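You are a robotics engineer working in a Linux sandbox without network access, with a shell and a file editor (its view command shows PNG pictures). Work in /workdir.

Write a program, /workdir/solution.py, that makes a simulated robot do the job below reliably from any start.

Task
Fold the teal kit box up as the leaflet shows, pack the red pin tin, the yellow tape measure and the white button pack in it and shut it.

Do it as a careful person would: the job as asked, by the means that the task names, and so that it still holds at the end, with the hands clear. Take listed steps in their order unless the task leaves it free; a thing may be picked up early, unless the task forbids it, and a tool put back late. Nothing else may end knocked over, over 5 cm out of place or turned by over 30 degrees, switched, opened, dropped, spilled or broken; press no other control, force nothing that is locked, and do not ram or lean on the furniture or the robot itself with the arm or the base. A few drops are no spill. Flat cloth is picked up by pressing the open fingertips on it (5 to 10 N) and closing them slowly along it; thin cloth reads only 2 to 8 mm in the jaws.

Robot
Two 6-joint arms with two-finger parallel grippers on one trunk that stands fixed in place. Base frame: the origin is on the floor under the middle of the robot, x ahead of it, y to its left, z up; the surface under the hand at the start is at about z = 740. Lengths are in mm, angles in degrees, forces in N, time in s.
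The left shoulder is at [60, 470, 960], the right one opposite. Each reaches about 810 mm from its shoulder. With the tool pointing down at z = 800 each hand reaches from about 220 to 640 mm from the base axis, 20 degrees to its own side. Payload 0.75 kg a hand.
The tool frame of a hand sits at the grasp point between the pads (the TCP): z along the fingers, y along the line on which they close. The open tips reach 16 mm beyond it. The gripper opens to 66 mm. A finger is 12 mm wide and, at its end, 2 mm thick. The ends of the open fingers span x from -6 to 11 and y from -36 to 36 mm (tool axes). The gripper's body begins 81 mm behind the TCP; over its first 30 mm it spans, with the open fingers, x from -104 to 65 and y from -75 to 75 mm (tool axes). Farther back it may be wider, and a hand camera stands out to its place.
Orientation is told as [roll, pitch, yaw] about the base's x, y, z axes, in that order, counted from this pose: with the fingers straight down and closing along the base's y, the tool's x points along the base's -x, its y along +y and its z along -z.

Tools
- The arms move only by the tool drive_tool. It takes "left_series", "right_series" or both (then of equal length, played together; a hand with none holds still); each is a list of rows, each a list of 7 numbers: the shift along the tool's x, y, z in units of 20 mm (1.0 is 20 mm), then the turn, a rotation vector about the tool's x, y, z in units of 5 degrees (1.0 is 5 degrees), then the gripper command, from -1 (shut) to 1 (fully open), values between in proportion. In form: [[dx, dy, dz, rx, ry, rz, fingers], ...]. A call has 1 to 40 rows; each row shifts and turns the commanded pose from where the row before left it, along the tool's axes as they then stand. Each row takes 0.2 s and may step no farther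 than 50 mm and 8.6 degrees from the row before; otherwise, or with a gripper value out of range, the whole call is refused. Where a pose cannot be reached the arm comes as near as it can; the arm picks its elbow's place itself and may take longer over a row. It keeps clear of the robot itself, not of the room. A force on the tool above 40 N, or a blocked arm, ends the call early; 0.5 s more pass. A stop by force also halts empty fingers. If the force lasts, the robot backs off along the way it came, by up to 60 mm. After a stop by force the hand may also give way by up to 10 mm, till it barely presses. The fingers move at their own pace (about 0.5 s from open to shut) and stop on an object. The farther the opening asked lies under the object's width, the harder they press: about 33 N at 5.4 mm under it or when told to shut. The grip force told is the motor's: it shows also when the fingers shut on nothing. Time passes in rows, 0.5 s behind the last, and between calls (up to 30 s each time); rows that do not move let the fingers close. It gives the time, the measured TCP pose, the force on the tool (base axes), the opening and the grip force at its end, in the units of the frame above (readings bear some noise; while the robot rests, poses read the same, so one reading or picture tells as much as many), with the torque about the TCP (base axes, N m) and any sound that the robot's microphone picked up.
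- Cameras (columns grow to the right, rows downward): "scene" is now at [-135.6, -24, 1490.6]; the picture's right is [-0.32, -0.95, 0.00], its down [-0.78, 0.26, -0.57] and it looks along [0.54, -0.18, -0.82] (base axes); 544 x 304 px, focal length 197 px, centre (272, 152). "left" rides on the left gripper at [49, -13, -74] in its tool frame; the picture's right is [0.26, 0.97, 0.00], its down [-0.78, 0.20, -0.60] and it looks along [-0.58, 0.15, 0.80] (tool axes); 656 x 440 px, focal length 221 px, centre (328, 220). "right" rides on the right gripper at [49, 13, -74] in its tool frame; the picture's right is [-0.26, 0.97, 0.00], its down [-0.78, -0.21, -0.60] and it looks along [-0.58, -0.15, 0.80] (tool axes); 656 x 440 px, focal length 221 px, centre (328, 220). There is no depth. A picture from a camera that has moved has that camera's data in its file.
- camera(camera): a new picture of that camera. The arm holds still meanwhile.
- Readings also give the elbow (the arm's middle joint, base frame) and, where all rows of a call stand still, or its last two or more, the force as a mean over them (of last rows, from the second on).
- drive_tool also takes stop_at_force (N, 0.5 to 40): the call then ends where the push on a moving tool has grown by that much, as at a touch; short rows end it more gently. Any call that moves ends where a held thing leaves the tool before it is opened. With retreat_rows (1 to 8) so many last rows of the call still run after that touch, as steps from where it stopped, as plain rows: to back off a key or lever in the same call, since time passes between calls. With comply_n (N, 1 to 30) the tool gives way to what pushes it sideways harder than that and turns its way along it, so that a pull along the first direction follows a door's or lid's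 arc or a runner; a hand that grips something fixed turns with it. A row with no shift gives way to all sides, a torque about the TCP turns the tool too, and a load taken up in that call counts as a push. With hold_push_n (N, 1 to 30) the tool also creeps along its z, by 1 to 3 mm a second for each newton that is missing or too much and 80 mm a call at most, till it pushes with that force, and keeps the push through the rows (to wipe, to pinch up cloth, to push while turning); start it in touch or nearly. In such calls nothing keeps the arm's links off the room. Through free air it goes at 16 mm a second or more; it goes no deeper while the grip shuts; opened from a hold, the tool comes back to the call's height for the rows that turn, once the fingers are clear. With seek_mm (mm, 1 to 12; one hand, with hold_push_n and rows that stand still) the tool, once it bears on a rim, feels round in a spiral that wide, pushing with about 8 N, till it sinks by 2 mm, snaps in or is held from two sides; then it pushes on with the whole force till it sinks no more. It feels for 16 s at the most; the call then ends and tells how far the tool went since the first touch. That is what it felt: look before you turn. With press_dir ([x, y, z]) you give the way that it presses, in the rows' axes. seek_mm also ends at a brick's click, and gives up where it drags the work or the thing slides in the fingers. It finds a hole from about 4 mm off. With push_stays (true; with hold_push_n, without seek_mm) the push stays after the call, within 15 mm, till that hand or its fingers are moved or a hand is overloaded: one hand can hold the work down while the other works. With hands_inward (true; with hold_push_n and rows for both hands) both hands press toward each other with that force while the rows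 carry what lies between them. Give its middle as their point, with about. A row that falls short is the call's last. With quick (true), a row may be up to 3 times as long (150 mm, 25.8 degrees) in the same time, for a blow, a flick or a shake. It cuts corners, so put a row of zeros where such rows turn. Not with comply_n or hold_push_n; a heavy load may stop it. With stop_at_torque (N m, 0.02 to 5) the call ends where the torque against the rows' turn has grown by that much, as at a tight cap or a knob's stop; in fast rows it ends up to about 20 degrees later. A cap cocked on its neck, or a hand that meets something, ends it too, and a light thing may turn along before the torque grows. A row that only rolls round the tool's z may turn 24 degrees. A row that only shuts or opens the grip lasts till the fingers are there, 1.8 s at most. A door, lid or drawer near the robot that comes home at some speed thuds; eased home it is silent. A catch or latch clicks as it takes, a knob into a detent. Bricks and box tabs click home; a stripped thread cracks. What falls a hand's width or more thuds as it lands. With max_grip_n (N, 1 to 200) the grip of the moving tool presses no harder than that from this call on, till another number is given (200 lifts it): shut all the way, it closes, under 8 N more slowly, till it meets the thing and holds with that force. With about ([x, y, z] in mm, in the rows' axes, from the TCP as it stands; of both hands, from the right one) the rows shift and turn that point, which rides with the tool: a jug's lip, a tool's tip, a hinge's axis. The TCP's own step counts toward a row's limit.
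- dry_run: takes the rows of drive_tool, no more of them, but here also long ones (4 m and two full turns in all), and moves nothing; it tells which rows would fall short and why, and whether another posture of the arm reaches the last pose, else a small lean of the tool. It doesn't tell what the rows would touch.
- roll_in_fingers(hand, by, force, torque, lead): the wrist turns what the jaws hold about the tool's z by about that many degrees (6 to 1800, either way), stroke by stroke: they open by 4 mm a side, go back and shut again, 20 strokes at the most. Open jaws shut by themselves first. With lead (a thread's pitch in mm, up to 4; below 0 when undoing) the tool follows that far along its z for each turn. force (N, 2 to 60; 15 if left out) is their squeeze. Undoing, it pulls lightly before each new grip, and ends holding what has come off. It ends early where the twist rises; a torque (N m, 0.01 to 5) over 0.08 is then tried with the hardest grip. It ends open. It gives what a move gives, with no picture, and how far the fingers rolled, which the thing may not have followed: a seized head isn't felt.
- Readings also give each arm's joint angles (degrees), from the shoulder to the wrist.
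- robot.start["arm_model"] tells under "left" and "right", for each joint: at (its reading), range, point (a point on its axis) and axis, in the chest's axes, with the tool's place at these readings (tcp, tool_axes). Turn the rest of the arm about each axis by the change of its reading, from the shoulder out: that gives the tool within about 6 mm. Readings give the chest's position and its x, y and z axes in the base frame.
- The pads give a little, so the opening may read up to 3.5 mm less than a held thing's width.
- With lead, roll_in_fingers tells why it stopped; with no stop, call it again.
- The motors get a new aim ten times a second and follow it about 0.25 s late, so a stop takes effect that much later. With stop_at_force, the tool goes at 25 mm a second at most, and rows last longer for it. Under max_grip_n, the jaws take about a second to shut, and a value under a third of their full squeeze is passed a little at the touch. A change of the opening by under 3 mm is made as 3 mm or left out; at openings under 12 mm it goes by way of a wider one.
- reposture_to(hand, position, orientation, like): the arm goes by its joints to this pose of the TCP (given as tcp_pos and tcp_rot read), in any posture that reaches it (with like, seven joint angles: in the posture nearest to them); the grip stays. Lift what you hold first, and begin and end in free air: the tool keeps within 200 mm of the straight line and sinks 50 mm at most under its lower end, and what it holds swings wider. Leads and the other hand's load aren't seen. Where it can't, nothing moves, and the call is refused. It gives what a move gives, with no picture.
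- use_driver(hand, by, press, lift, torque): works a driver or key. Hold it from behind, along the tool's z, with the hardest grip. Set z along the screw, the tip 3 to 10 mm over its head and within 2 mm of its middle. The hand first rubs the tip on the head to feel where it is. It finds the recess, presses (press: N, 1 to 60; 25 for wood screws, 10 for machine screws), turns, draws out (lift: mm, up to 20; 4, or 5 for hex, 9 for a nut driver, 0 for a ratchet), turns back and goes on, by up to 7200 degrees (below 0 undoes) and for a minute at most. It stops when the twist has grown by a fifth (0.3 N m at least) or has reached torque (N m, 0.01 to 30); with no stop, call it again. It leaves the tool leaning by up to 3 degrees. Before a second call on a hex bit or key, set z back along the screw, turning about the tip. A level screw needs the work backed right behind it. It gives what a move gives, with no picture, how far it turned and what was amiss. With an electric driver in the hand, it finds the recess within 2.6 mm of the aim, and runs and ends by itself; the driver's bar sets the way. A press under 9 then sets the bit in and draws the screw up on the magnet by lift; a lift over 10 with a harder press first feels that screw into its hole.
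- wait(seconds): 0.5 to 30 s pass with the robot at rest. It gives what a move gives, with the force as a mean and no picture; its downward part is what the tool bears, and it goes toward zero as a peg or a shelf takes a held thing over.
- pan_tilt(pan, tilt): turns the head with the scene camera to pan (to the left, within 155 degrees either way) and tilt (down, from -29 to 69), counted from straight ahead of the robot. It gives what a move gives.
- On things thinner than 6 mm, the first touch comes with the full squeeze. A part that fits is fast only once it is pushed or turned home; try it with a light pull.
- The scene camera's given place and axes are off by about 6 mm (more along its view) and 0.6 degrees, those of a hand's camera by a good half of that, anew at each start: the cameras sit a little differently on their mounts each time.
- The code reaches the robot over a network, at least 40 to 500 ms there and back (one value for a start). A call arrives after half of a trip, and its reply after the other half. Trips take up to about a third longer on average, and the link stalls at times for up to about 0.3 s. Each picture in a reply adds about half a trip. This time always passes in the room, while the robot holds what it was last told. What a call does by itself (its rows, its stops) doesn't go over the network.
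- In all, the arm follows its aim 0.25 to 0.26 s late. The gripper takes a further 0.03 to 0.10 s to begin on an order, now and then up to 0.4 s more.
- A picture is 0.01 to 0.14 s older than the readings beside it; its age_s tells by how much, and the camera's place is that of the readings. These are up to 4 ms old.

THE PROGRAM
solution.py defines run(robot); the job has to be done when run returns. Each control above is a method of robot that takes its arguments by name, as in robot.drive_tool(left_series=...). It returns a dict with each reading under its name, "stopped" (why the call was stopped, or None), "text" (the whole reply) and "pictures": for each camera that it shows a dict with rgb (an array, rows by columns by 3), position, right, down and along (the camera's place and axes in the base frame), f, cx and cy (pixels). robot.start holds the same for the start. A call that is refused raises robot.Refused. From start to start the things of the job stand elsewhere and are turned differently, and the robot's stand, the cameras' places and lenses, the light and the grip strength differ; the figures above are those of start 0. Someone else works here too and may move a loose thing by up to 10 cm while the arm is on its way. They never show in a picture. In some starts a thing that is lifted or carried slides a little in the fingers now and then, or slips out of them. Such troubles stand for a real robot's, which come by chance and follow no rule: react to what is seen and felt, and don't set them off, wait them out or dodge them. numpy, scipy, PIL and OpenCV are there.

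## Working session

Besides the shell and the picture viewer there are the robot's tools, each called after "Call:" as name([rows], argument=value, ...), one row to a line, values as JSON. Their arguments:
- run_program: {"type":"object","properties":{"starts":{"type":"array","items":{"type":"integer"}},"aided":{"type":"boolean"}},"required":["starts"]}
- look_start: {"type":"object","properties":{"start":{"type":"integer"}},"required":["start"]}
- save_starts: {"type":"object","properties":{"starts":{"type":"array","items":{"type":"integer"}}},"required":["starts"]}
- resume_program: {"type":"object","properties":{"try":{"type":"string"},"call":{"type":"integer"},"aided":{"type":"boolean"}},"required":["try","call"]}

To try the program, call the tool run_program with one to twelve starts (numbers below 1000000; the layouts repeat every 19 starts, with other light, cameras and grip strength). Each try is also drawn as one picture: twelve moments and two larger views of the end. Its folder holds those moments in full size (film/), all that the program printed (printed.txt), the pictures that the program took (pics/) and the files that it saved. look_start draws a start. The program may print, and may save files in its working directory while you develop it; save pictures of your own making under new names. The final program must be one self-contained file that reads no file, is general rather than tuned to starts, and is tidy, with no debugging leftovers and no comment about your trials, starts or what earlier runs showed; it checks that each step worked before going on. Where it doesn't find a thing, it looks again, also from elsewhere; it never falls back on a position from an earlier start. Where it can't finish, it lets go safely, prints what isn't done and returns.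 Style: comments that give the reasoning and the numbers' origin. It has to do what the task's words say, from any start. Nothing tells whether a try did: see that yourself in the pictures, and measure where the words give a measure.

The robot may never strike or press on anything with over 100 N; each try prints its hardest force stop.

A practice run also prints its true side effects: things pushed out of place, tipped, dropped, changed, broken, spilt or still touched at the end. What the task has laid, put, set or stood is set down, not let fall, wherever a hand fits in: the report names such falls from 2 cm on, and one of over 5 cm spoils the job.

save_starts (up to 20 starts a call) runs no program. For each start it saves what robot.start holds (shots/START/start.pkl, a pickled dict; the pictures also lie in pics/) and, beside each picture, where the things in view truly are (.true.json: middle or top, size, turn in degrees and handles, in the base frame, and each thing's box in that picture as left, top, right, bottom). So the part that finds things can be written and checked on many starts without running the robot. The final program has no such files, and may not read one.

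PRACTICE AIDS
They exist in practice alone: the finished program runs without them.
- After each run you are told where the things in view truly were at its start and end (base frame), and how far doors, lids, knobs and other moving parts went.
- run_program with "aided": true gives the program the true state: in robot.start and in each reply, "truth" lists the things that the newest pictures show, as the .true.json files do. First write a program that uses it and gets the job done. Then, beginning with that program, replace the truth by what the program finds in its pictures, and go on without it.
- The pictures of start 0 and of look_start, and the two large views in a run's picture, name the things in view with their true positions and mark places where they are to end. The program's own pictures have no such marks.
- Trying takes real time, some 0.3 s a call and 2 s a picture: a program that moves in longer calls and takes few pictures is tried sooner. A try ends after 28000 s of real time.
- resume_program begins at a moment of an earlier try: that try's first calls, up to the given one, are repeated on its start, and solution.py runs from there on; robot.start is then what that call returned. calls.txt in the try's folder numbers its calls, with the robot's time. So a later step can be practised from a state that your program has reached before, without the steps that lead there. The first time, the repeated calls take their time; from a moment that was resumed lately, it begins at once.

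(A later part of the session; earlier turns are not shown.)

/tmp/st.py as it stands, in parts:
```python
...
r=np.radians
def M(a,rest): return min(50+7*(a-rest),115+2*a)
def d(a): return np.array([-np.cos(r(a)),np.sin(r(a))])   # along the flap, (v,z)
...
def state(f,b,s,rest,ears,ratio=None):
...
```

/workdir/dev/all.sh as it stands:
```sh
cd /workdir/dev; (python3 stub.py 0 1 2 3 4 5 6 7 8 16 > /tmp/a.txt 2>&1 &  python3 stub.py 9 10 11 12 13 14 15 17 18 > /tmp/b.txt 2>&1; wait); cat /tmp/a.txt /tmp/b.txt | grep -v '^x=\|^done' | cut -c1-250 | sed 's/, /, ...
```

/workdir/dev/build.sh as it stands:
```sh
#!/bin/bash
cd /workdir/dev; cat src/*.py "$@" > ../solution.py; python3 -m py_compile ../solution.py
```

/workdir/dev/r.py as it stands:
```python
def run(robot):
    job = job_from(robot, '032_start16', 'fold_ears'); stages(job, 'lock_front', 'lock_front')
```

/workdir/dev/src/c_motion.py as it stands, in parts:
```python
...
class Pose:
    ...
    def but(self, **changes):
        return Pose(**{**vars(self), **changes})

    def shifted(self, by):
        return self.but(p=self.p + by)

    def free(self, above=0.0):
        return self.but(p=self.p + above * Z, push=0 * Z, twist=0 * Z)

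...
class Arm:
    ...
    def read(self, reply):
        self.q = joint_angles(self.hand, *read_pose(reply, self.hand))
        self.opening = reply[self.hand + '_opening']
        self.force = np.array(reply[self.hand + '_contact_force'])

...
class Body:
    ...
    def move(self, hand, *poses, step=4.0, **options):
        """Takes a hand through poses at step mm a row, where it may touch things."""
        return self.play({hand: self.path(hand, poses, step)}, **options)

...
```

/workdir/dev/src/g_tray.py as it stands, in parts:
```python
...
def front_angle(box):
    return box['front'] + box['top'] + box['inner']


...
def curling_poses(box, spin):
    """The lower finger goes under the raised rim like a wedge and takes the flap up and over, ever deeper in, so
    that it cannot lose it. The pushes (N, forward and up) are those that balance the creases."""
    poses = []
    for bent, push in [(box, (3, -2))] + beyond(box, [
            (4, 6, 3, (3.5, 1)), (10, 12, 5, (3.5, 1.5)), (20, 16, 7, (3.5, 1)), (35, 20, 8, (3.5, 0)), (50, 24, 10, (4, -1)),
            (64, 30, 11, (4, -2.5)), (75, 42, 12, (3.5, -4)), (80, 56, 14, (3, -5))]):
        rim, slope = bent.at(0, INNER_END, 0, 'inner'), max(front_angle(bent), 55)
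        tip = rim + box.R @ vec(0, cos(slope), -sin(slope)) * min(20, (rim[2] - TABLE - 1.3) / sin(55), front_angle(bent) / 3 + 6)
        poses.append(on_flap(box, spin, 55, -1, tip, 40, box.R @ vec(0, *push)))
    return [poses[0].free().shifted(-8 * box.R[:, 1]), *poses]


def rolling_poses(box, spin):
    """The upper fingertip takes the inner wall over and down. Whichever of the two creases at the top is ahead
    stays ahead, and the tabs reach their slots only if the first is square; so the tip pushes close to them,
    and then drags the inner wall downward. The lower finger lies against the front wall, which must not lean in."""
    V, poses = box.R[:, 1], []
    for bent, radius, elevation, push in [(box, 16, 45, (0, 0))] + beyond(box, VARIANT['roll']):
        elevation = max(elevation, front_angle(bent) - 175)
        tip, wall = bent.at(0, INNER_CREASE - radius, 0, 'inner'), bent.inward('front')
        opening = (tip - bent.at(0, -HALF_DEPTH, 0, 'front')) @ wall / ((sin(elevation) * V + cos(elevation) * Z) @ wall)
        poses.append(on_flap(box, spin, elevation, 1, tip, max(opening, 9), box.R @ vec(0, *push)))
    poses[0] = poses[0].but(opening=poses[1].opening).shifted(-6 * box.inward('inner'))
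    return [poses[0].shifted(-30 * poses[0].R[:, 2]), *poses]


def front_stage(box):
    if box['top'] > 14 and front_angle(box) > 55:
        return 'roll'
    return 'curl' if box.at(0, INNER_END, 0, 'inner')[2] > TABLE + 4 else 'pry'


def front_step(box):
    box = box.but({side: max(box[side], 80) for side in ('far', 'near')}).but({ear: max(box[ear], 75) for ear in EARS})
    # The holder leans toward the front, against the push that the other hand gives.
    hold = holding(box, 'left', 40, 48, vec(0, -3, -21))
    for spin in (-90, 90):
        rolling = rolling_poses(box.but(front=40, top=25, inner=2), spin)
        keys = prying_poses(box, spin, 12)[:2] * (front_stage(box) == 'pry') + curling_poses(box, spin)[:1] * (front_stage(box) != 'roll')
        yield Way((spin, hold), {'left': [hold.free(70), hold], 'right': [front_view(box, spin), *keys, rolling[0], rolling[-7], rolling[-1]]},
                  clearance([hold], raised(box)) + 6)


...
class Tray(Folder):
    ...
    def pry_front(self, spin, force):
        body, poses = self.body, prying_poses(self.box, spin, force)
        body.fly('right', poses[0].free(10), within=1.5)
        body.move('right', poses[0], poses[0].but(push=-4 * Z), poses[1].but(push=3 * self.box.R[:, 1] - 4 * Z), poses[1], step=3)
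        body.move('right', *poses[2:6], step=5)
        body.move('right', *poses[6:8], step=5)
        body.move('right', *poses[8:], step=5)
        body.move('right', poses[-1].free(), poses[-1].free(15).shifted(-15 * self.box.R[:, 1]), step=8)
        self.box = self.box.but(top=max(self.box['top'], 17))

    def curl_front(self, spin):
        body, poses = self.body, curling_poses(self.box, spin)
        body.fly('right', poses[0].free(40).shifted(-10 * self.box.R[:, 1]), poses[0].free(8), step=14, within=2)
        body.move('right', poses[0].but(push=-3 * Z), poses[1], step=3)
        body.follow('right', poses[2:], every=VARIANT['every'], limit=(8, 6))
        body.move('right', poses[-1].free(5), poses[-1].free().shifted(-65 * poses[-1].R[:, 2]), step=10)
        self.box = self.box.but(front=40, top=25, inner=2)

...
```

```bash
cd /workdir/dev; ./lg 036 170 | sed -n '/>pry/,$p'
```

```text
>pry_front -90 13
 344 pry_front r [-1 -169 15] e[-1.5 -0.6 0.8] F[-3 -5 2] o40 g0 | 
 345 pry_front r [-1 -167 14] e[-0.9 0.8 -0.2] F[-4 -5 2] o40 g0 | 
 346 pry_front r [1 -162 5] e[0.7 0.7 1.1] F[-1 -21 7] o42 g8 | 
 347 pry_front r [0 -157 30] e[0.2 2. 0.1] F[2 -15 -2] o42 g7 | in=13.4 to=13.5
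 348 pry_front r [0 -143 48] e[-0.4 6.2 2.1] F[4 -7 0] o41 g3 | in=24.2 to=28.8
 349 pry_front r [-1 -133 55] e[-1.3 1.8 -1.3] F[-2 -11 4] o40 g2 | to=40.3
 350 pry_front r [1 -149 72] e[0.8 0.9 0.3] F[4 8 -3] o40 g0 | in=7.5 to=14.5
 351 lock_front r [3 -165 117] e[3.3 0.2 2.1] F[3 6 -2] o66 g0 | 
 -> 354 x=357 y=100 yaw=-5 N=77.9 Nf=79.7 Nb=77.5 fr=0.7 in=7.5 to=14.5 F=79.1 Fb=73.1 Ff=74.2
>curl_front -90
 355 curl_front r [-1 -163 31] e[-0.6 -0. 1.4] F[-2 -5 3] o40 g0 | 
 356 curl_front r [-4 -153 20] e[-4.3 2.3 -1.] F[-3 -4 3] o40 g0 | 
 357 curl_front r [-3 -143 38] e[-3. 5.7 3.2] F[0 -2 -5] o40 g1 | fr=5.4 in=12.6 to=22.4
 358 curl_front r [-2 -138 49] e[-2.5 0.5 -1.6] F[1 -1 -6] o40 g1 | fr=11.1 to=24.1
 359 curl_front r [-3 -122 68] e[-2.9 -2.1 -3.8] F[-1 -2 -6] o41 g1 | fr=24.1 in=16.2 to=30
 360 curl_front r [-3 -99 86] e[-3.1 0.4 -0.5] F[-4 -7 1] o41 g2 | fr=43.3 in=17.6 to=31.7
 361 curl_front r [1 -77 91] e[0.7 -1.1 -2.2] F[-4 -8 2] o40 g0 | Nf=80.9 fr=60.3 F=75.6 Ff=79.9
 362 curl_front r [1 -55 91] e[1.5 -1.4 -0.4] F[-3 -7 5] o40 g0 | Nf=86.1 fr=77.6 Ff=85.8
 363 curl_front r [1 -38 85] e[1.1 2. 1.9] F[-3 -6 8] o40 g0 | Nf=93.8 fr=87.7 in=21 to=37.2 Ff=95.1
 364 curl_front r [-1 -78 133] e[4.1 -2.4 -1.4] F[3 8 -3] o40 g0 | Nf=79.8 fr=42.1 in=9.7 to=16.7 Ff=74.3
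 365 lock_front r [-1 -164 114] e[-1.1 1.3 -0.8] F[5 6 -2] o66 g0 | 
 -> 368 x=357 y=100 yaw=-5 N=77.3 Nf=79.8 Nb=77.5 fr=42.1 in=9.7 to=16.7 F=76 Fb=73.1 Ff=74.3
>roll_front -90
 369 roll_front r [-1 -135 49] e[-1.1 -1.1 -1.2] F[-1 -5 5] o15 g0 | 
 370 roll_front r [0 -134 50] e[0.2 0.3 -0.6] F[-2 -5 2] o15 g0 | 
 371 roll_front r [-3 -102 64] e[-2.8 1.3 -0.1] F[-4 -5 2] o15 g0 | Nf=83.8 fr=70 F=74.7 Ff=83.1
 372 roll_front r [-4 -84 59] e[-4.1 -1. -4.4] F[-3 -7 3] o21 g0 | Nf=89 fr=87.8 to=17.9 Ff=89.2
 373 roll_front r [-3 -82 53] e[-3. -4.1 -4.7] F[-4 -6 8] o24 g2 | Nf=98.3 fr=92.1 to=23.4 Ff=97.4
 374 roll_front r [-3 -75 50] e[-2.9 -0.5 -1.4] F[-4 -7 13] o28 g3 | N=73.7 Nf=127.9 fr=98 to=33.5 Ff=129.6
 375 roll_front r [-3 -70 49] e[-3. 3.7 1.5] F[-4 -6 16] o28 g4 | N=70 Nf=142.5 fr=103.2 in=10.8 to=38 F=72 Ff=149.4
 376 roll_front r [-3 -66 49] e[-2.9 5.2 4.5] F[-5 -6 18] o26 g4 | N=66.5 Nf=148.7 fr=106.8 to=43.5 F=66.9
 377 roll_front r [-4 -63 48] e[-3.7 6.2 7.8] F[-5 -4 20] o25 g4 | N=62.6 Nf=151.2 fr=109.7 to=55.3 F=62.6 Ff=151.3
 378 roll_front r [-4 -57 43] e[-3.9 11.7 7.5] F[-2 -2 19] o23 g3 | N=55.3 Nf=161.2 fr=116 to=77 F=55.4 Ff=161.3
 379 roll_front r [-4 -54 42] e[-4.4 15.7 11.4] F[0 -1 19] o20 g4 | N=51 Nf=162.9 fr=119.2 in=9.4 to=80.7 F=51.1 Ff=162.9
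 380 roll_front r [-5 -53 43] e[-4.6 18.4 14.8] F[0 0 17] o15 g6 | N=49.9 Nf=164.2 fr=118.2 in=8.2 to=85.6 F=50 Ff=164.2
 381 roll_front r [-5 -55 43] e[-4.6 18.5 17.9] F[0 -2 19] o12 g5 | N=54.5 Nf=171.6 fr=114.6 in=7.1 to=99.4 F=54.6 Ff=171.6
 382 roll_front r [-5 -57 43] e[-4.7 16. 18.1] F[4 5 20] o10 g10 | N=57.6 fr=111.4 to=112.1 F=57.7
 383 roll_front r [-5 -60 44] e[-4.5 13.7 18.5] F[0 -2 26] o9 g18 | N=60.2 fr=108.7 in=2.4 to=120.4 F=61.2
 384 roll_front r [-5 -60 44] e[-4.6 13.1 18.6] F[1 0 33] o8 g24 | y=99 in=0.8 to=123
 385 roll_front r [-9 -57 42] e[-0.9 -6.3 -5.1] F[0 2 -3] o50 g0 | N=62.5 Nf=160.6 fr=95.3 in=11.1 to=91.6 F=63.5 Ff=161.1
 386 roll_front r [-7 -58 99] e[0.6 -7.6 -3.1] F[-1 -3 -3] o61 g0 | N=65.2 Nf=101.5 fr=68.3 in=9.8 to=67.3 F=66.2 Ff=101.8
 387 lock_front r [-2 -163 116] e[-1.8 1.7 0.9] F[5 6 -2] o64 g0 | 
 -> 390 x=357 y=99 yaw=-5 N=65.2 Nf=101.5 Nb=77.5 fr=68.3 in=9.8 to=67.3 F=66.2 Fb=73.1 Ff=101.8
>roll_front -90
 391 roll_front r [0 -92 58] e[-0.2 -1.8 -2.2] F[-2 -4 4] o30 g0 | 
 392 roll_front r [0 -90 60] e[0.4 0.1 -0.5] F[-3 -3 2] o30 g0 | 
 393 roll_front r [-3 -76 49] e[-2.6 -0.9 -2.3] F[-1 -3 13] o28 g5 | N=71.5 fr=80.2 to=77.7 F=72.2 Ff=122.4
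 394 roll_front r [-3 -72 49] e[-3. 1.8 1.5] F[-1 -3 14] o28 g5 | N=75.4 fr=84.4 F=76 Ff=131
 395 roll_front r [-3 -67 48] e[-3.3 5. 3.8] F[-1 -2 17] o27 g5 | N=83.8 fr=90.9 in=8 to=79.9 F=84.1 Ff=145
 396 roll_front r [-3 -65 50] e[-3.4 4.2 9.7] F[-5 -9 24] o25 g3 | N=86.7 fr=92.2 in=5.7 to=82.3 F=86.9 Ff=148.9
 ! 397 ['stopped in row 8 (right hand): the force on the tool passed its limit at 40 N (the readings are from after the stop); the commanded pose is now the measured one'
 397 roll_front r [-4 -65 52] e[0. 0. 0.] F[-1 -4 3] o23 g3 | 
 398 roll_front r [-5 -63 52] e[-0.9 2.3 0.5] F[1 3 -1] o50 g0 | N=84.2 fr=89.4 in=8.6 to=77.3 F=84.3 Ff=118.2
 399 roll_front r [-6 -65 104] e[-2.1 0.3 -2.8] F[1 3 -4] o60 g0 | N=82.6 fr=68.3 to=67.3 F=83.1 Ff=101.7
 400 lock_front r [-1 -163 117] e[-0.9 2.3 1.9] F[4 5 -3] o66 g0 | 
 -> 403 x=357 y=99 yaw=-5 N=82.6 Nf=101.5 Nb=77.5 fr=68.2 in=9 to=67.3 F=83.1 Fb=73.1 Ff=101.7
Traceback (most recent call last):
 File "solution.py", line 1789, in stages
 getattr(job, name)(); save(job, name)
 ~~~~~~~~~~~~~~~~~~^^
 File "solution.py", line 1403, in lock_front
 raise Failed('the front wall does not lock')
solmod.Failed: the front wall does not lock

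failed in lock_front Failed('the front wall does not lock')
x=357 y=99 yaw=-5 N=82.6 Nf=101.5 Nb=77.5 fr=68.2 in=9 to=67.3 F=83.1 Fb=73.1 Ff=101.7
```

```bash
cd /workdir/dev; cp /tmp/st.py st.py; sed -i 's/50+7\*(a-rest)/50+5.4*(a-rest)/' st.py; python3 - <<'EOF'
exec(open('st.py').read().split("print('curl')")[0])
print('curl')
for f,b in ((60,48),(70,54),(74,70),(75,90),(75,110),(75,128)): state(f,b,35,(0,14,7),np.interp(b,[70,110],[0,45]))
print('roll')
for f,b in ((55,59),(70,66),(75,78),(76,95),(77,112),(80,125)): state(f,b,20,(36,31,24),np.interp(b,[70,110],[0,45]))
for f,b,s in ((80,125,20),(84,137,22),(88,150,24),(90,162,27),(90,172,30),(90,180,32)):
    for k in (0.3,0.7): state(f,b,s,(36,31,24),35,k)
EOF
```

```text
curl
front 60 beta 48 s 35: top 29 inner 19 F [ 3.  -1.2] N 3.2 T/N -0.07 L -0.0 net [ 3.  -1.2] tip [-93.  86.]
front 70 beta 54 s 35: top 33 inner 21 F [ 3.  -2.1] N 3.7 T/N -0.03 L 0.0 net [ 3.  -2.1] tip [-74.  86.]
front 74 beta 70 s 35: top 41 inner 29 F [ 2.6 -4.1] N 4.8 T/N -0.07 L 0.0 net [ 2.6 -4.1] tip [-60.  78.]
front 75 beta 90 s 35: top 47 inner 43 F [ 2.1 -5.3] N 5.7 T/N 0.11 L 0.0 net [ 2.1 -5.3] tip [-53.  67.]
front 75 beta 110 s 35: top 53 inner 57 F [ 1.8 -6.6] N 6.5 T/N 0.36 L 0.0 net [ 1.8 -6.6] tip [-51.  54.]
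front 75 beta 128 s 35: top 65 inner 63 F [ 1.6 -8. ] N 6.7 T/N 0.69 L 0.0 net [ 1.6 -8. ] tip [-52.  43.]
roll
front 55 beta 59 s 20: top 35 inner 24 F [ 2.5 -0.7] N 2.6 T/N 0.13 L 0.0 net [ 2.5 -0.7] tip [-99.  69.]
front 70 beta 66 s 20: top 39 inner 27 F [ 3.4 -1.2] N 3.3 T/N 0.49 L 0.0 net [ 3.4 -1.2] tip [-79.  71.]
front 75 beta 78 s 20: top 45 inner 33 F [ 3.6 -3.7] N 4.9 T/N 0.31 L 0.0 net [ 3.6 -3.7] tip [-69.  67.]
front 76 beta 95 s 20: top 53 inner 42 F [ 3.2 -6.9] N 7.3 T/N 0.28 L 0.0 net [ 3.2 -6.9] tip [-65.  61.]
front 77 beta 112 s 20: top 61 inner 51 F [  2.6 -10. ] N 9.5 T/N 0.43 L 0.0 net [  2.6 -10. ] tip [-63.  54.]
front 80 beta 125 s 20: top 69 inner 56 F [  1.7 -12.5] N 10.6 T/N 0.65 L 0.0 net [  1.7 -12.5] tip [-61.  48.]
front 80 beta 125 s 20: top 68 inner 57 F [ -1.7 -11.5] N 11.1 T/N 0.30 L 6.2 net [  4.6 -11.5] tip [-61.  48.]
front 80 beta 125 s 20: top 71 inner 54 F [  2.1 -12.2] N 10.1 T/N 0.70 L -0.6 net [  2.1 -12.2] tip [-61.  48.]
front 84 beta 137 s 22: top 73 inner 64 F [ -4.7 -10.3] N 10.9 T/N 0.30 L 10.0 net [  5.3 -10.3] tip [-58.  42.]
front 84 beta 137 s 22: top 79 inner 58 F [ -1.3 -12.2] N 10.1 T/N 0.70 L 3.8 net [  2.5 -12.2] tip [-58.  41.]
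front 88 beta 150 s 24: top 77 inner 73 F [-7.4 -8.4] N 10.7 T/N 0.30 L 13.6 net [ 6.2 -8.4] tip [-58.  35.]
front 88 beta 150 s 24: top 84 inner 66 F [ -4.7 -11.1] N 9.9 T/N 0.70 L 8.4 net [  3.7 -11.1] tip [-58.  34.]
front 90 beta 162 s 27: top 80 inner 82 F [-8.8 -6.1] N 10.2 T/N 0.30 L 15.4 net [ 6.7 -6.1] tip [-60.  28.]
front 90 beta 162 s 27: top 87 inner 75 F [-6.9 -9.2] N 9.5 T/N 0.70 L 11.6 net [ 4.7 -9.2] tip [-60.  28.]
front 90 beta 172 s 30: top 82 inner 90 F [-9.2 -4.2] N 9.7 T/N 0.30 L 16.0 net [ 6.9 -4.2] tip [-64.  24.]
front 90 beta 172 s 30: top 90 inner 82 F [-8.  -7.5] N 9.0 T/N 0.70 L 13.4 net [ 5.4 -7.5] tip [-64.  23.]
front 90 beta 180 s 32: top 84 inner 96 F [-9.4 -2.8] N 9.4 T/N 0.30 L 16.3 net [ 6.9 -2.8] tip [-68.  21.]
front 90 beta 180 s 32: top 92 inner 88 F [-8.8 -6.2] N 8.8 T/N 0.70 L 14.6 net [ 5.8 -6.2] tip [-68.  20.]
```

```bash
cd /workdir/dev; python3 - <<'EOF'
s=open('src/g_tray.py').read()
s=s.replace("""(20, 16, 7, (3.5, 1)), (35, 20, 8, (3.5, 0)), (50, 24, 10, (4, -1)),
            (64, 30, 11, (4, -2.5)), (75, 42, 12, (3.5, -4)), (80, 56, 14, (3, -5))]):""","""(20, 22, 12, (3.5, 1)), (38, 26, 15, (3.5, 0)), (58, 29, 19, (3, -1.2)),
            (70, 34, 22, (3, -2.1)), (74, 41, 29, (2.6, -4.1)), (75, 47, 43, (2.1, -5.3)), (75, 55, 57, (1.8, -6.6))]):""")
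s=s.replace("min(20, (rim[2]","min(14, (rim[2]")
s=s.replace("[(box, 16, 45, (0, 0))]","[(box, 20, 45, (0, 0))]")
s=s.replace("box.but(front=40, top=25, inner=2)","box.but(front=37, top=26, inner=25)")
s=s.replace("if box['top'] > 14 and front_angle(box) > 55:","if box['top'] + box['inner'] > 40 and front_angle(box) > 65:")
s=s.replace("""        body.move('right', *poses[2:6], step=5)\n        body.move('right', *poses[6:8], step=5)\n        body.move('right', *poses[8:], step=5)\n""","        body.move('right', *poses[2:], step=6)\n")
s=s.replace("poses[-1].free(5), poses[-1].free().shifted(-65 * poses[-1].R[:, 2]), step=10)","poses[-2].free(), poses[-3].free(), poses[-3].free().shifted(-55 * poses[-1].R[:, 2]), step=10)")
open('src/g_tray.py','w').write(s)
EOF
cat > variant.py <<'EOF'
VARIANT = dict(roll=[(55,35,24,20,45,(2.5,-.7)), (70,39,27,20,45,(3.4,-1.2)), (75,45,33,20,45,(3.6,-3.7)), (76,53,42,20,48,(3.2,-6.9)), (77,61,51,20,55,(2.6,-10)),
    (80,69,56,20,65,(2,-12.5)), (84,78,59,22,75,(2.5,-14)), (88,84,66,24,84,(3.7,-15)), (90,87,75,27,90,(4.7,-16)), (90,90,82,30,93,(5.4,-16)), (90,93,87,32,95,(6,-16))],
    limit=(10, 6), grip=25, pinch=((16, 14), (19, 20), (22, 25)), tries=1, every=1, tuck=(88, 84, 165))
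EOF
./build.sh spy.py truth.py variant.py r.py; python3 stub.py 16 | tail -1
```

```text
16 foot 536 calls 336 t 822 pics 89 cpu 16 [385. 117.  -4.] [[366, 120, -5], [402, 120, 5], [390, 120, 0], [360, 100, 0], [366, 100, -5], [366, 60, 0]]
```

Call:
resume_program(try="032_start16", call=316, aided=true)

```text
start 16: the program ran to its end; ended at 654 s after 48 calls; force stops 0; side effects: kit box is still touched; picture: runs/037_start16/film.png
truly, at the start (base frame, mm): teal kit box middle [385.0, 117.0, 741.0], turned -4.0 degrees; red pin tin middle [295.0, -157.0, 759.0], turned -118.0 degrees; teal kit box inside top [385.0, 119.0, 743.0], turned -4.0 degrees; yellow tape measure middle [372.0, -203.0, 758.0], turned -141.0 degrees; white button pack middle [449.0, -249.0, 759.0], turned -125.0 degrees; teal kit box left side middle [270.0, 126.0, 741.0], turned to 0.0 degrees (shut 90.0, open 0.0); teal kit box left front ear middle [263.0, 24.0, 741.0], turned to -0.0 degrees (shut 90.0, open 0.0); teal kit box left back ear middle [278.0, 227.0, 741.0], turned to 0.0 degrees (shut 90.0, open 0.0); teal kit box front wall middle [377.0, 15.0, 741.0], turned to -0.0 degrees (shut 90.0, open 0.0); notions board middle [372.0, -203.0, 744.0], turned -121.0 degrees; teal kit box inner wall middle [373.0, -42.0, 741.0], turned to -0.0 degrees (shut 90.0, open 0.0); teal kit box wall top middle [375.0, -14.0, 741.0], turned to -0.0 degrees (shut 90.0, open 0.0); teal kit box back wall middle [393.0, 219.0, 741.0], turned to -0.0 degrees (shut 90.0, open 0.0); teal kit box left lid wing middle [296.0, 327.0, 741.0], turned to 0.0 degrees (shut 90.0, open 0.0); teal kit box right side middle [499.0, 108.0, 741.0], turned to 0.0 degrees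 (shut 90.0, open 0.0); teal kit box lid middle [400.0, 316.0, 741.0], turned to 0.0 degrees (shut 90.0, open 0.0)
truly, at the end (base frame, mm): teal kit box middle [368.0, 101.0, 741.0], turned -4.0 degrees; red pin tin middle [295.0, -157.0, 759.0], turned -118.0 degrees; teal kit box inside top [368.0, 102.0, 743.0], turned -4.0 degrees; yellow tape measure middle [372.0, -203.0, 758.0], turned -141.0 degrees; white button pack middle [449.0, -249.0, 759.0], turned -125.0 degrees; teal kit box back wall middle [375.0, 203.0, 741.0], turned to 0.0 degrees (shut 90.0, open 0.0); teal kit box left back ear middle [307.0, 185.0, 772.0], turned to 77.5 degrees (shut 90.0, open 0.0); teal kit box right back ear middle [441.0, 177.0, 772.0], turned to 73.1 degrees (shut 90.0, open 0.0); teal kit box left side middle [273.0, 108.0, 767.0], turned to 77.9 degrees (shut 90.0, open 0.0); teal kit box right side middle [461.0, 94.0, 767.0], turned to 79.1 degrees (shut 90.0, open 0.0); teal kit box inner wall middle [356.0, -58.0, 748.0], turned to 8.8 degrees (shut 90.0, open 0.0); teal kit box wall top middle [358.0, -30.0, 742.0], turned to 4.5 degrees (shut 90.0, open 0.0); teal kit box left front ear middle [296.0, 27.0, 772.0], turned to 79.7 degrees (shut 90.0, open 0.0); teal kit box right front ear middle [427.0, 15.0, 772.0], turned to 74.2 degrees (shut 90.0, open 0.0); teal kit box front wall middle [360.0, -1.0, 742.0], turned to 0.0 degrees (shut 90.0, open 0.0); teal kit box lid middle [383.0, 299.0, 741.0], turned to -0.0 degrees (shut 90.0, open 0.0)
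truly, parts that move: teal kit box left side turns from 90 (shut) to 0 (open) degrees: 0 at the start, 0 to 77.9 on the way, 77.9 at the end; teal kit box left front ear turns from 90 (shut) to 0 (open) degrees: -0 at the start, -0 to 79.8 on the way, 79.7 at the end; teal kit box left back ear turns from 90 (shut) to 0 (open) degrees: 0 at the start, 0 to 77.5 on the way, 77.5 at the end; teal kit box front wall turns from 90 (shut) to 0 (open) degrees: -0 at the start, -0 to 0.1 on the way, 0 at the end; teal kit box inner wall turns from 90 (shut) to 0 (open) degrees: -0 at the start, -0 to 8.8 on the way, 8.8 at the end; teal kit box wall top turns from 90 (shut) to 0 (open) degrees: -0 at the start, -0 to 4.5 on the way, 4.5 at the end; teal kit box back wall turns from 90 (shut) to 0 (open) degrees: -0 at the start, -0 to -0 on the way, 0 at the end; teal kit box left lid wing turns from 90 (shut) to 0 (open) degrees: 0 at the start, 0 to 0.1 on the way, 0.1 at the end
failed in lock_front Failed('the front wall does not lock')
x=368 y=101 yaw=-4 N=77.9 Nf=79.7 Nb=77.5 in=8.8 to=4.5 F=79.1 Fb=73.1 Ff=74.2
```

```bash
cd /workdir/dev; ./lg 037 170 | sed -n '/>pry/,$p'
```

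```text
>pry_front 90 13
 340 pry_front r [-3 -170 12] e[-3.3 -2.2 -1.6] F[-3 -5 2] o40 g0 | 
 341 pry_front r [-1 -168 14] e[-0.5 0.4 -0.1] F[-3 -5 1] o40 g0 | 
 342 pry_front r [1 -162 5] e[0.6 0.7 0.7] F[-3 -23 6] o42 g8 | 
 343 pry_front r [-18 -122 53] e[-18.1 12.8 -3.1] F[-3 -6 1] o40 g0 | in=8.7 to=4.5
 344 pry_front r [1 -149 72] e[1.2 0.3 0.1] F[3 7 -3] o40 g0 | 
 345 lock_front r [3 -165 117] e[3.2 -0. 2.2] F[4 6 -2] o66 g0 | 
 -> 348 x=368 y=101 yaw=-4 N=77.9 Nf=79.7 Nb=77.5 in=8.7 to=4.5 F=79.1 Fb=73.1 Ff=74.2
>curl_front 90
 ! 349 ['right hand out of reach, approached as far as the arm can: row 5 (row 5: joint 6 at its end (1 is at the shoulder); short by 12.0 mm and 1.0 degrees)']
 349 curl_front r [-2 -176 63] e[0. 0. 0.] F[-1 0 2] o40 g0 | 
 ! 350 ['right hand out of reach, approached as far as the arm can: row 4 (row 4: joint 6 at its end (1 is at the shoulder); short by 4.0 mm and 1.0 degrees)']
 350 curl_front r [0 -178 50] e[0. 0. 0.] F[-3 -3 2] o40 g0 | 
 ! 351 ['right hand out of reach, approached as far as the arm can: row 5 (row 5: joint 6 at its end (1 is at the shoulder); short by 5.0 mm and 2.0 degrees)']
 351 curl_front r [-1 -155 41] e[0. 0. 0.] F[-3 -5 2] o40 g0 | 
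 352 curl_front r [0 -75 130] e[0.4 1.3 -4.3] F[5 7 -2] o40 g0 | 
 353 lock_front r [-1 -163 114] e[-1. 2.4 -0.7] F[4 6 -2] o66 g0 | 
 -> 356 x=368 y=101 yaw=-4 N=77.9 Nf=79.7 Nb=77.5 in=8.7 to=4.5 F=79.1 Fb=73.1 Ff=74.2
>curl_front 90
 ! 357 ['right hand out of reach, approached as far as the arm can: row 5 (row 5: joint 6 at its end (1 is at the shoulder); short by 12.0 mm and 1.0 degrees)']
 357 curl_front r [2 -174 63] e[0. 0. 0.] F[-1 -1 1] o40 g0 | 
 ! 358 ['right hand out of reach, approached as far as the arm can: row 4 (row 4: joint 6 at its end (1 is at the shoulder); short by 5.0 mm and 1.0 degrees)']
 358 curl_front r [3 -178 49] e[0. 0. 0.] F[-2 -3 2] o40 g0 | 
 ! 359 ['right hand out of reach, approached as far as the arm can: row 4 (row 4: joint 6 at its end (1 is at the shoulder); short by 5.0 mm and 1.0 degrees)']
 359 curl_front r [5 -164 43] e[0. 0. 0.] F[-3 -3 3] o40 g0 | 
 360 curl_front r [2 -75 131] e[2.1 0.6 -3.2] F[4 7 -2] o40 g0 | 
 361 lock_front r [4 -165 114] e[3.9 0.3 -1.3] F[4 5 -2] o66 g0 | 
 -> 364 x=368 y=101 yaw=-4 N=77.9 Nf=79.7 Nb=77.5 in=8.8 to=4.5 F=79.1 Fb=73.1 Ff=74.2
Traceback (most recent call last):
 File "solution.py", line 1787, in stages
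 getattr(job, name)(); save(job, name)
 ~~~~~~~~~~~~~~~~~~^^
 File "solution.py", line 1401, in lock_front
 raise Failed('the front wall does not lock')
solmod.Failed: the front wall does not lock

failed in lock_front Failed('the front wall does not lock')
x=368 y=101 yaw=-4 N=77.9 Nf=79.7 Nb=77.5 in=8.8 to=4.5 F=79.1 Fb=73.1 Ff=74.2
```

```bash
cd /workdir/dev; sed -i 's/    for spin in (-90, 90):\n        rolling/XX/' src/g_tray.py; python3 - <<'EOF'
s=open('src/g_tray.py').read()
s=s.replace("    for spin in (-90, 90):\n        rolling","    for spin in (-90,):\n        rolling")
open('src/g_tray.py','w').write(s)
EOF
./build.sh spy.py truth.py variant.py r.py; (bash all.sh > /tmp/all.txt 2>&1 &)
```

```text
(no output)
```

Call:
resume_program(try="032_start16", call=316, aided=true)

```text
start 16: the program ran to its end; ended at 712 s after 94 calls; force stops 1, the hardest at 40 N; side effects: none; picture: runs/038_start16/film.png
truly, at the start (base frame, mm): teal kit box middle [385.0, 117.0, 741.0], turned -4.0 degrees; red pin tin middle [295.0, -157.0, 759.0], turned -118.0 degrees; teal kit box inside top [385.0, 119.0, 743.0], turned -4.0 degrees; yellow tape measure middle [372.0, -203.0, 758.0], turned -141.0 degrees; white button pack middle [449.0, -249.0, 759.0], turned -125.0 degrees; teal kit box left side middle [270.0, 126.0, 741.0], turned to 0.0 degrees (shut 90.0, open 0.0); teal kit box left front ear middle [263.0, 24.0, 741.0], turned to -0.0 degrees (shut 90.0, open 0.0); teal kit box left back ear middle [278.0, 227.0, 741.0], turned to 0.0 degrees (shut 90.0, open 0.0); teal kit box front wall middle [377.0, 15.0, 741.0], turned to -0.0 degrees (shut 90.0, open 0.0); notions board middle [372.0, -203.0, 744.0],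 turned -121.0 degrees; teal kit box inner wall middle [373.0, -42.0, 741.0], turned to -0.0 degrees (shut 90.0, open 0.0); teal kit box wall top middle [375.0, -14.0, 741.0], turned to -0.0 degrees (shut 90.0, open 0.0); teal kit box back wall middle [393.0, 219.0, 741.0], turned to -0.0 degrees (shut 90.0, open 0.0); teal kit box left lid wing middle [296.0, 327.0, 741.0], turned to 0.0 degrees (shut 90.0, open 0.0); teal kit box right side middle [499.0, 108.0, 741.0], turned to 0.0 degrees (shut 90.0, open 0.0); teal kit box lid middle [400.0, 316.0, 741.0], turned to 0.0 degrees (shut 90.0, open 0.0)
truly, at the end (base frame, mm): teal kit box middle [370.0, 91.0, 742.0], turned -3.0 degrees; red pin tin middle [295.0, -157.0, 759.0], turned -118.0 degrees; teal kit box inside top [370.0, 93.0, 743.0], turned -3.0 degrees; yellow tape measure middle [372.0, -203.0, 758.0], turned -141.0 degrees; white button pack middle [449.0, -249.0, 759.0], turned -125.0 degrees; teal kit box back wall middle [375.0, 193.0, 742.0], turned to -0.1 degrees (shut 90.0, open 0.0); teal kit box left back ear middle [309.0, 174.0, 770.0], turned to 77.1 degrees (shut 90.0, open 0.0); teal kit box right back ear middle [439.0, 170.0, 770.0], turned to 72.7 degrees (shut 90.0, open 0.0); teal kit box left side middle [278.0, 96.0, 767.0], turned to 82.5 degrees (shut 90.0, open 0.0); teal kit box wall top middle [365.0, -17.0, 785.0], turned to 25.3 degrees (shut 90.0, open 0.0); teal kit box inner wall middle [366.0, 3.0, 802.0], turned to 69.5 degrees (shut 90.0, open 0.0); teal kit box right side middle [462.0, 87.0, 767.0], turned to 82.8 degrees (shut 90.0, open 0.0); teal kit box front wall middle [366.0, -1.0, 762.0], turned to 52.5 degrees (shut 90.0, open 0.0); teal kit box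 lid middle [379.0, 290.0, 741.0], turned to 0.1 degrees (shut 90.0, open 0.0); teal kit box left lid wing middle [276.0, 298.0, 742.0], turned to 0.1 degrees (shut 90.0, open 0.0); notions board middle [372.0, -203.0, 744.0], turned -121.0 degrees
truly, parts that move: teal kit box left side turns from 90 (shut) to 0 (open) degrees: 0 at the start, 0 to 87.4 on the way, 82.5 at the end; teal kit box left front ear turns from 90 (shut) to 0 (open) degrees: -0 at the start, -0 to 104.5 on the way, 81.7 at the end; teal kit box left back ear turns from 90 (shut) to 0 (open) degrees: 0 at the start, 0 to 77.5 on the way, 77.1 at the end; teal kit box front wall turns from 90 (shut) to 0 (open) degrees: -0 at the start, -0 to 92.8 on the way, 52.5 at the end; teal kit box inner wall turns from 90 (shut) to 0 (open) degrees: -0 at the start, -0 to 123.4 on the way, 69.5 at the end; teal kit box wall top turns from 90 (shut) to 0 (open) degrees: -0 at the start, -0 to 54.6 on the way, 25.3 at the end; teal kit box back wall turns from 90 (shut) to 0 (open) degrees: -0 at the start, -0.1 to 2.3 on the way, -0.1 at the end; teal kit box left lid wing turns from 90 (shut) to 0 (open) degrees: 0 at the start, 0 to 0.1 on the way, 0.1 at the end
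failed in lock_front Failed('the front wall does not lock')
x=370 y=91 yaw=-3 N=82.5 Nf=81.7 Nb=77.1 fr=52.5 in=69.5 to=25.3 F=82.8 Fb=72.7 Ff=82
```

```bash
cd /workdir/dev; ./lg 038 170 | sed -n '/>pry/,$p'; cat /tmp/all.txt
```

```text
>pry_front -90 13
 347 pry_front r [-4 -171 12] e[-3.9 -3.3 -2.2] F[-4 -6 2] o40 g0 | 
 348 pry_front r [-1 -169 14] e[-0.9 -1.4 -0.2] F[-3 -6 2] o40 g0 | 
 349 pry_front r [0 -168 15] e[-0.2 -0.2 0.8] F[-2 -5 2] o40 g0 | 
 350 pry_front r [0 -163 5] e[0.1 0. 0.9] F[-1 -22 8] o42 g9 | 
 351 pry_front r [-1 -133 54] e[-1.3 1.5 -2.8] F[-2 -11 3] o40 g2 | in=51.6 to=16.9
 352 pry_front r [2 -150 72] e[1.7 -0.2 0.4] F[4 6 -2] o40 g0 | in=21.9 to=2.5
 353 lock_front r [3 -165 117] e[2.6 -0.4 1.9] F[3 6 -2] o66 g0 | 
 -> 356 x=358 y=100 yaw=-4 N=77.9 Nf=79.7 Nb=77.5 fr=0.7 in=21.9 to=2.5 F=79.1 Fb=73.1 Ff=74.2
>curl_front -90
 357 curl_front r [-1 -164 28] e[-0.9 -1.5 -1.2] F[-2 -3 3] o40 g0 | 
 358 curl_front r [-2 -162 29] e[-1.7 0.6 -1.] F[-2 -3 2] o40 g0 | 
 359 curl_front r [0 -161 32] e[-0.2 1.4 2.3] F[2 4 -4] o40 g0 | 
 360 curl_front r [-1 -163 30] e[-1.1 -0.9 0.5] F[0 1 1] o40 g0 | 
 361 curl_front r [-5 -152 20] e[-4.9 2.4 -1.2] F[-3 -4 2] o40 g0 | 
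 362 curl_front r [-4 -126 65] e[-3.9 3.3 -0.4] F[1 0 -6] o41 g1 | fr=22.8 in=34 to=10.1
 363 curl_front r [-3 -105 86] e[-2.7 1.8 1.4] F[-4 -7 0] o41 g1 | fr=41.4 in=35.7
 364 curl_front r [1 -79 94] e[0.7 -1.3 -1.9] F[-4 -8 1] o40 g0 | fr=57.4 in=41.6 to=13.1 F=75.8 Ff=78.9
 365 curl_front r [1 -58 95] e[1.4 -0.5 -0.6] F[-3 -8 3] o40 g1 | Nf=84.7 fr=72.8 Ff=84.3
 366 curl_front r [1 -45 89] e[1.4 -0.1 -0.1] F[-3 -7 6] o40 g0 | Nf=86.4 fr=78.8 in=50.6 to=16.2 Ff=86.2
 367 curl_front r [1 -37 79] e[1.2 -0.2 0.6] F[-3 -5 9] o40 g0 | fr=80.8 in=70.1 to=17.3 Ff=89.3
 368 curl_front r [1 -29 75] e[1.1 5.5 10.3] F[-2 -2 14] o39 g0 | Nf=95.6 fr=88.8 in=72.7 to=14.8 Ff=100.7
 369 curl_front r [1 -75 132] e[1.1 -4.8 -8.5] F[4 7 -3] o40 g0 | Nf=79.8 fr=43.5 in=37 to=5.4 F=76.9 Ff=74.3
 370 lock_front r [-1 -164 116] e[-0.9 1.1 0.8] F[3 6 -2] o66 g0 | y=99
 -> 373 x=358 y=99 yaw=-4 N=77.6 Nf=79.8 Nb=77.5 fr=43.5 in=37 to=5.4 F=76.9 Fb=73.1 Ff=74.3
>roll_front -90
 374 roll_front r [0 -133 53] e[0.3 -1.1 -3.] F[-3 -3 4] o24 g0 | 
 375 roll_front r [0 -133 55] e[-0.1 -1.1 -0.8] F[1 1 -4] o24 g0 | 
 376 roll_front r [-2 -102 60] e[-1.5 2. 1.5] F[-4 -7 3] o24 g0 | Nf=83.7 fr=69.7 in=38 F=75 Ff=83.1
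 377 roll_front r [-2 -84 60] e[-2. 2. 1.3] F[-4 -7 4] o27 g0 | Nf=88 fr=84.4 in=40.3 to=6.9 Ff=87.9
 378 roll_front r [-2 -77 57] e[-1.6 1.9 1.3] F[-3 -6 7] o30 g1 | Nf=89.3 fr=88.9 in=50.7 to=9.4 Ff=91.1
 379 roll_front r [-2 -74 54] e[-1.6 2.6 3.] F[-2 -6 13] o31 g3 | Nf=92.6 fr=91 in=61 to=11.3 F=76.1 Ff=95.4
 380 roll_front r [-1 -73 53] e[-1.3 1.8 7.5] F[-7 -10 22] o29 g4 | in=68.6 to=13.8 F=77.2 Ff=96.7
 381 roll_front r [-2 -71 54] e[-1.5 1.2 11.3] F[-11 -20 32] o26 g0 | N=78.7 Nf=94.6 in=72.1 to=18.9 F=78.8 Ff=97.9
 ! 382 ['stopped in row 4 (right hand): the force on the tool passed its limit at 40 N (the readings are from after the stop); the commanded pose is now the measured one'
 382 roll_front r [-1 -69 55] e[0. 0. 0.] F[3 4 3] o26 g0 | Nf=104.5 fr=92.8 in=68.4 Ff=104.9
 383 roll_front r [0 -69 55] e[1.1 -0.1 -0.2] F[4 5 0] o50 g0 | in=61.7 to=15.5
 384 roll_front r [-3 -70 108] e[-1.4 -1.4 -1.8] F[0 0 -5] o60 g0 | x=359 Nf=80.9 fr=57.4 in=39.8 to=6.9 Ff=81
 385 lock_front r [-1 -164 118] e[-0.9 0.5 3.3] F[4 6 -2] o66 g0 | Nf=79.8 fr=52.1 Ff=79.2
 -> 388 x=359 y=99 yaw=-4 N=79.1 Nf=79.8 Nb=77.5 fr=52.1 in=38.9 to=6.9 F=79.2 Fb=73.1 Ff=79.2
>roll_front -90
 389 roll_front r [0 -120 62] e[-0.1 1.9 -1.] F[-2 -5 3] o25 g0 | 
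 390 roll_front r [0 -121 63] e[0.3 0.3 -0.1] F[4 5 -5] o25 g0 | 
 391 roll_front r [-1 -101 60] e[-1.2 2.5 2.5] F[-3 -5 2] o25 g0 | N=77.7 Nf=84.1 fr=70 F=77.3 Ff=84
 392 roll_front r [-2 -84 60] e[-1.5 1.6 2.3] F[-2 -7 4] o28 g0 | Nf=87.9 fr=83.6 in=42 to=8.4 Ff=87.8
 393 roll_front r [-2 -76 56] e[-1.6 2.5 1.1] F[-2 -6 6] o31 g1 | Nf=89.2 fr=88.5 in=53.3 to=11.8 Ff=89.2
 394 roll_front r [-1 -75 52] e[-1.2 1.9 1.7] F[-2 -4 10] o32 g3 | in=67.2 to=14.7 Ff=91
 395 roll_front r [-1 -72 52] e[-1.3 2.5 5.8] F[-6 -9 20] o30 g4 | Nf=93.2 fr=91.2 in=74.8 F=78.4 Ff=94
 396 roll_front r [0 -70 53] e[-0.3 2.7 10.1] F[-8 -10 26] o26 g3 | x=360 y=101 N=79.7 in=80.1 to=18.7 F=79.8
 397 roll_front r [1 -68 52] e[1.4 1.9 13.8] F[-9 -14 30] o25 g0 | x=362 y=103 N=81 in=89.8 to=20.5 F=81.1 Ff=92.6
 398 roll_front r [2 -63 48] e[2.5 5. 15.5] F[-6 -11 27] o22 g1 | N=82.3 Nf=92 in=98.4 to=22.6 F=82.4
 399 roll_front r [2 -63 46] e[2.5 5.7 18.1] F[-6 -11 30] o20 g6 | N=83.5 in=105.4 to=25.3 F=83.5 Ff=91.6
 400 roll_front r [2 -65 44] e[2.1 6.6 20.7] F[-5 -13 32] o18 g19 | N=84.6 in=113.1 F=84.6
 401 roll_front r [2 -65 43] e[2.3 8.4 22.5] F[-4 -12 31] o16 g26 | Nf=90.8 in=116.5 to=27.1
 402 roll_front r [2 -65 41] e[2.5 8.2 20.3] F[5 8 32] o17 g14 | N=85.6 to=31 F=85.6
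 403 roll_front r [2 -68 37] e[2.2 5.4 16.] F[2 -1 28] o12 g14 | N=87 in=122.6 to=45.2 F=87 Ff=89.9
 404 roll_front r [2 -69 35] e[2.5 4.2 14.3] F[8 12 36] o8 g32 | to=54.6
 405 roll_front r [9 -71 32] e[3.5 -11.9 -5.4] F[4 7 -4] o50 g0 | x=370 y=91 yaw=-3 z=745 tilt=2 N=83 Nf=86.9 fr=75.2 in=69.7 to=25.3 ba=2.3 F=84 Ff=87.2
 406 roll_front r [11 -72 88] e[5.3 -12.7 -4.8] F[-1 0 -4] o60 g0 | z=742 tilt=0 Nf=81.7 fr=52.5 ba=-0.1 F=82.8 Ff=82
 407 lock_front r [5 -167 116] e[4.7 -2.1 0.9] F[4 6 -2] o66 g0 | 
 -> 410 x=370 y=91 yaw=-3 N=82.5 Nf=81.7 Nb=77.1 fr=52.5 in=69.5 to=25.3 F=82.8 Fb=72.7 Ff=82
Traceback (most recent call last):
 File "solution.py", line 1787, in stages
 getattr(job, name)(); save(job, name)
 ~~~~~~~~~~~~~~~~~~^^
 File "solution.py", line 1401, in lock_front
 raise Failed('the front wall does not lock')
solmod.Failed: the front wall does not lock

failed in lock_front Failed('the front wall does not lock')
x=370 y=91 yaw=-3 N=82.5 Nf=81.7 Nb=77.1 fr=52.5 in=69.5 to=25.3 F=82.8 Fb=72.7 Ff=82
0 foot 487 calls 351 t 863 pics 98 cpu 18 [278. 157.   0.] [[294,160,-5],[318,160,-5],[360,300,-25],[330,180,-5],[336,140,5],[312,120,0],[366,100,-5],[366,60,0]]
1 foot 467 calls 345 t 849 pics 94 cpu 16 [302. 161.  16.] [[372,340,-15],[312,180,5],[336,160,0],[336,140,5],[312,120,0],[354,100,-5],[342,80,-5]]
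2 foot 604 calls 320 t 763 pics 81 cpu 12 [453.  83.   5.] [[426,80,10],[426,80,5],[402,60,-5],[402,40,-5]]
3 foot 494 calls 321 t 767 pics 82 cpu 9 [343.  57.  18.] [[390,240,0],[348,40,0],[336,40,-5],[366,40,-5]]
4 foot 469 calls 338 t 856 pics 90 cpu 14 [300.   7.  26.] [[366,300,-20],[330,200,-5],[330,140,5],[312,120,0],[300,120,-20],[300,100,-10]]
5 foot 554 calls 312 t 745 pics 77 cpu 11 [403. 144.  -7.] [[384,120,-5],[360,100,-10],[360,80,-10]]
6 foot 484 calls 345 t 853 pics 94 cpu 18 [287.  42. -17.] [[318,40,-5],[366,300,-25],[324,180,-10],[348,140,0],[348,100,0],[366,100,-5],[366,60,0]]
7 foot 471 calls 361 t 909 pics 103 cpu 20 [293.  81.  -5.] [[324,80,5],[366,340,-20],[306,200,5],[324,220,-5],[330,140,5],[306,120,5],[318,120,0],[318,160,-15],[306,100,-10]]
8 foot 524 calls 327 t 796 pics 85 cpu 14 [341. 162.  -5.] [[396,120,5],[378,120,0],[318,100,0],[348,100,-10],[342,100,-15]]
16 foot 536 calls 328 t 796 pics 85 cpu 16 [385. 117.  -4.] [[366,120,-5],[402,120,5],[390,120,0],[354,100,-5],[354,80,-5]]
9 foot 474 calls 346 t 879 pics 95 cpu 15 [304.  22.  27.] [[306,40,20],[372,-40,15],[366,-40,10],[324,160,-5],[336,140,5],[312,120,0],[336,100,-10]]
failed in fold_sides Failed('there is no room on the table for the next step')
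10 foot 481 calls 30 t 92 pics 9 cpu 9 [273. 165. -20.] [[306,160,-5]]
11 foot 605 calls 319 t 764 pics 81 cpu 13 [454.  84.   8.] [[426,80,10],[426,80,5],[390,80,-10],[390,60,-10]]
12 foot 532 calls 313 t 750 pics 78 cpu 12 [381.  90.  17.] [[402,80,5],[402,60,5],[390,40,5]]
13 foot 525 calls 328 t 801 pics 85 cpu 11 [374. 157.   1.] [[354,160,0],[396,120,5],[378,120,0],[318,120,-5],[330,100,-15]]
14 foot 474 calls 353 t 904 pics 99 cpu 15 [272.  -2.   3.] [[294,100,-5],[312,100,15],[372,-40,15],[366,-40,10],[324,160,-5],[336,140,5],[312,120,0],[336,100,-10]]
15 foot 474 calls 345 t 857 pics 94 cpu 14 [285.  55.  11.] [[306,120,-5],[360,340,-25],[306,200,5],[324,180,-5],[336,140,5],[312,120,0],[336,100,-10]]
17 foot 487 calls 338 t 848 pics 91 cpu 14 [289.  34.   8.] [[318,20,5],[372,300,-20],[330,180,-5],[336,140,5],[312,120,0],[342,100,-10]]
18 foot 485 calls 360 t 882 pics 104 cpu 19 [282. 136. -15.] [[306,140,-5],[372,160,10],[372,120,15],[324,180,0],[354,120,5],[270,140,-5],[270,120,-15],[270,100,-25],[300,100,-10]]
```

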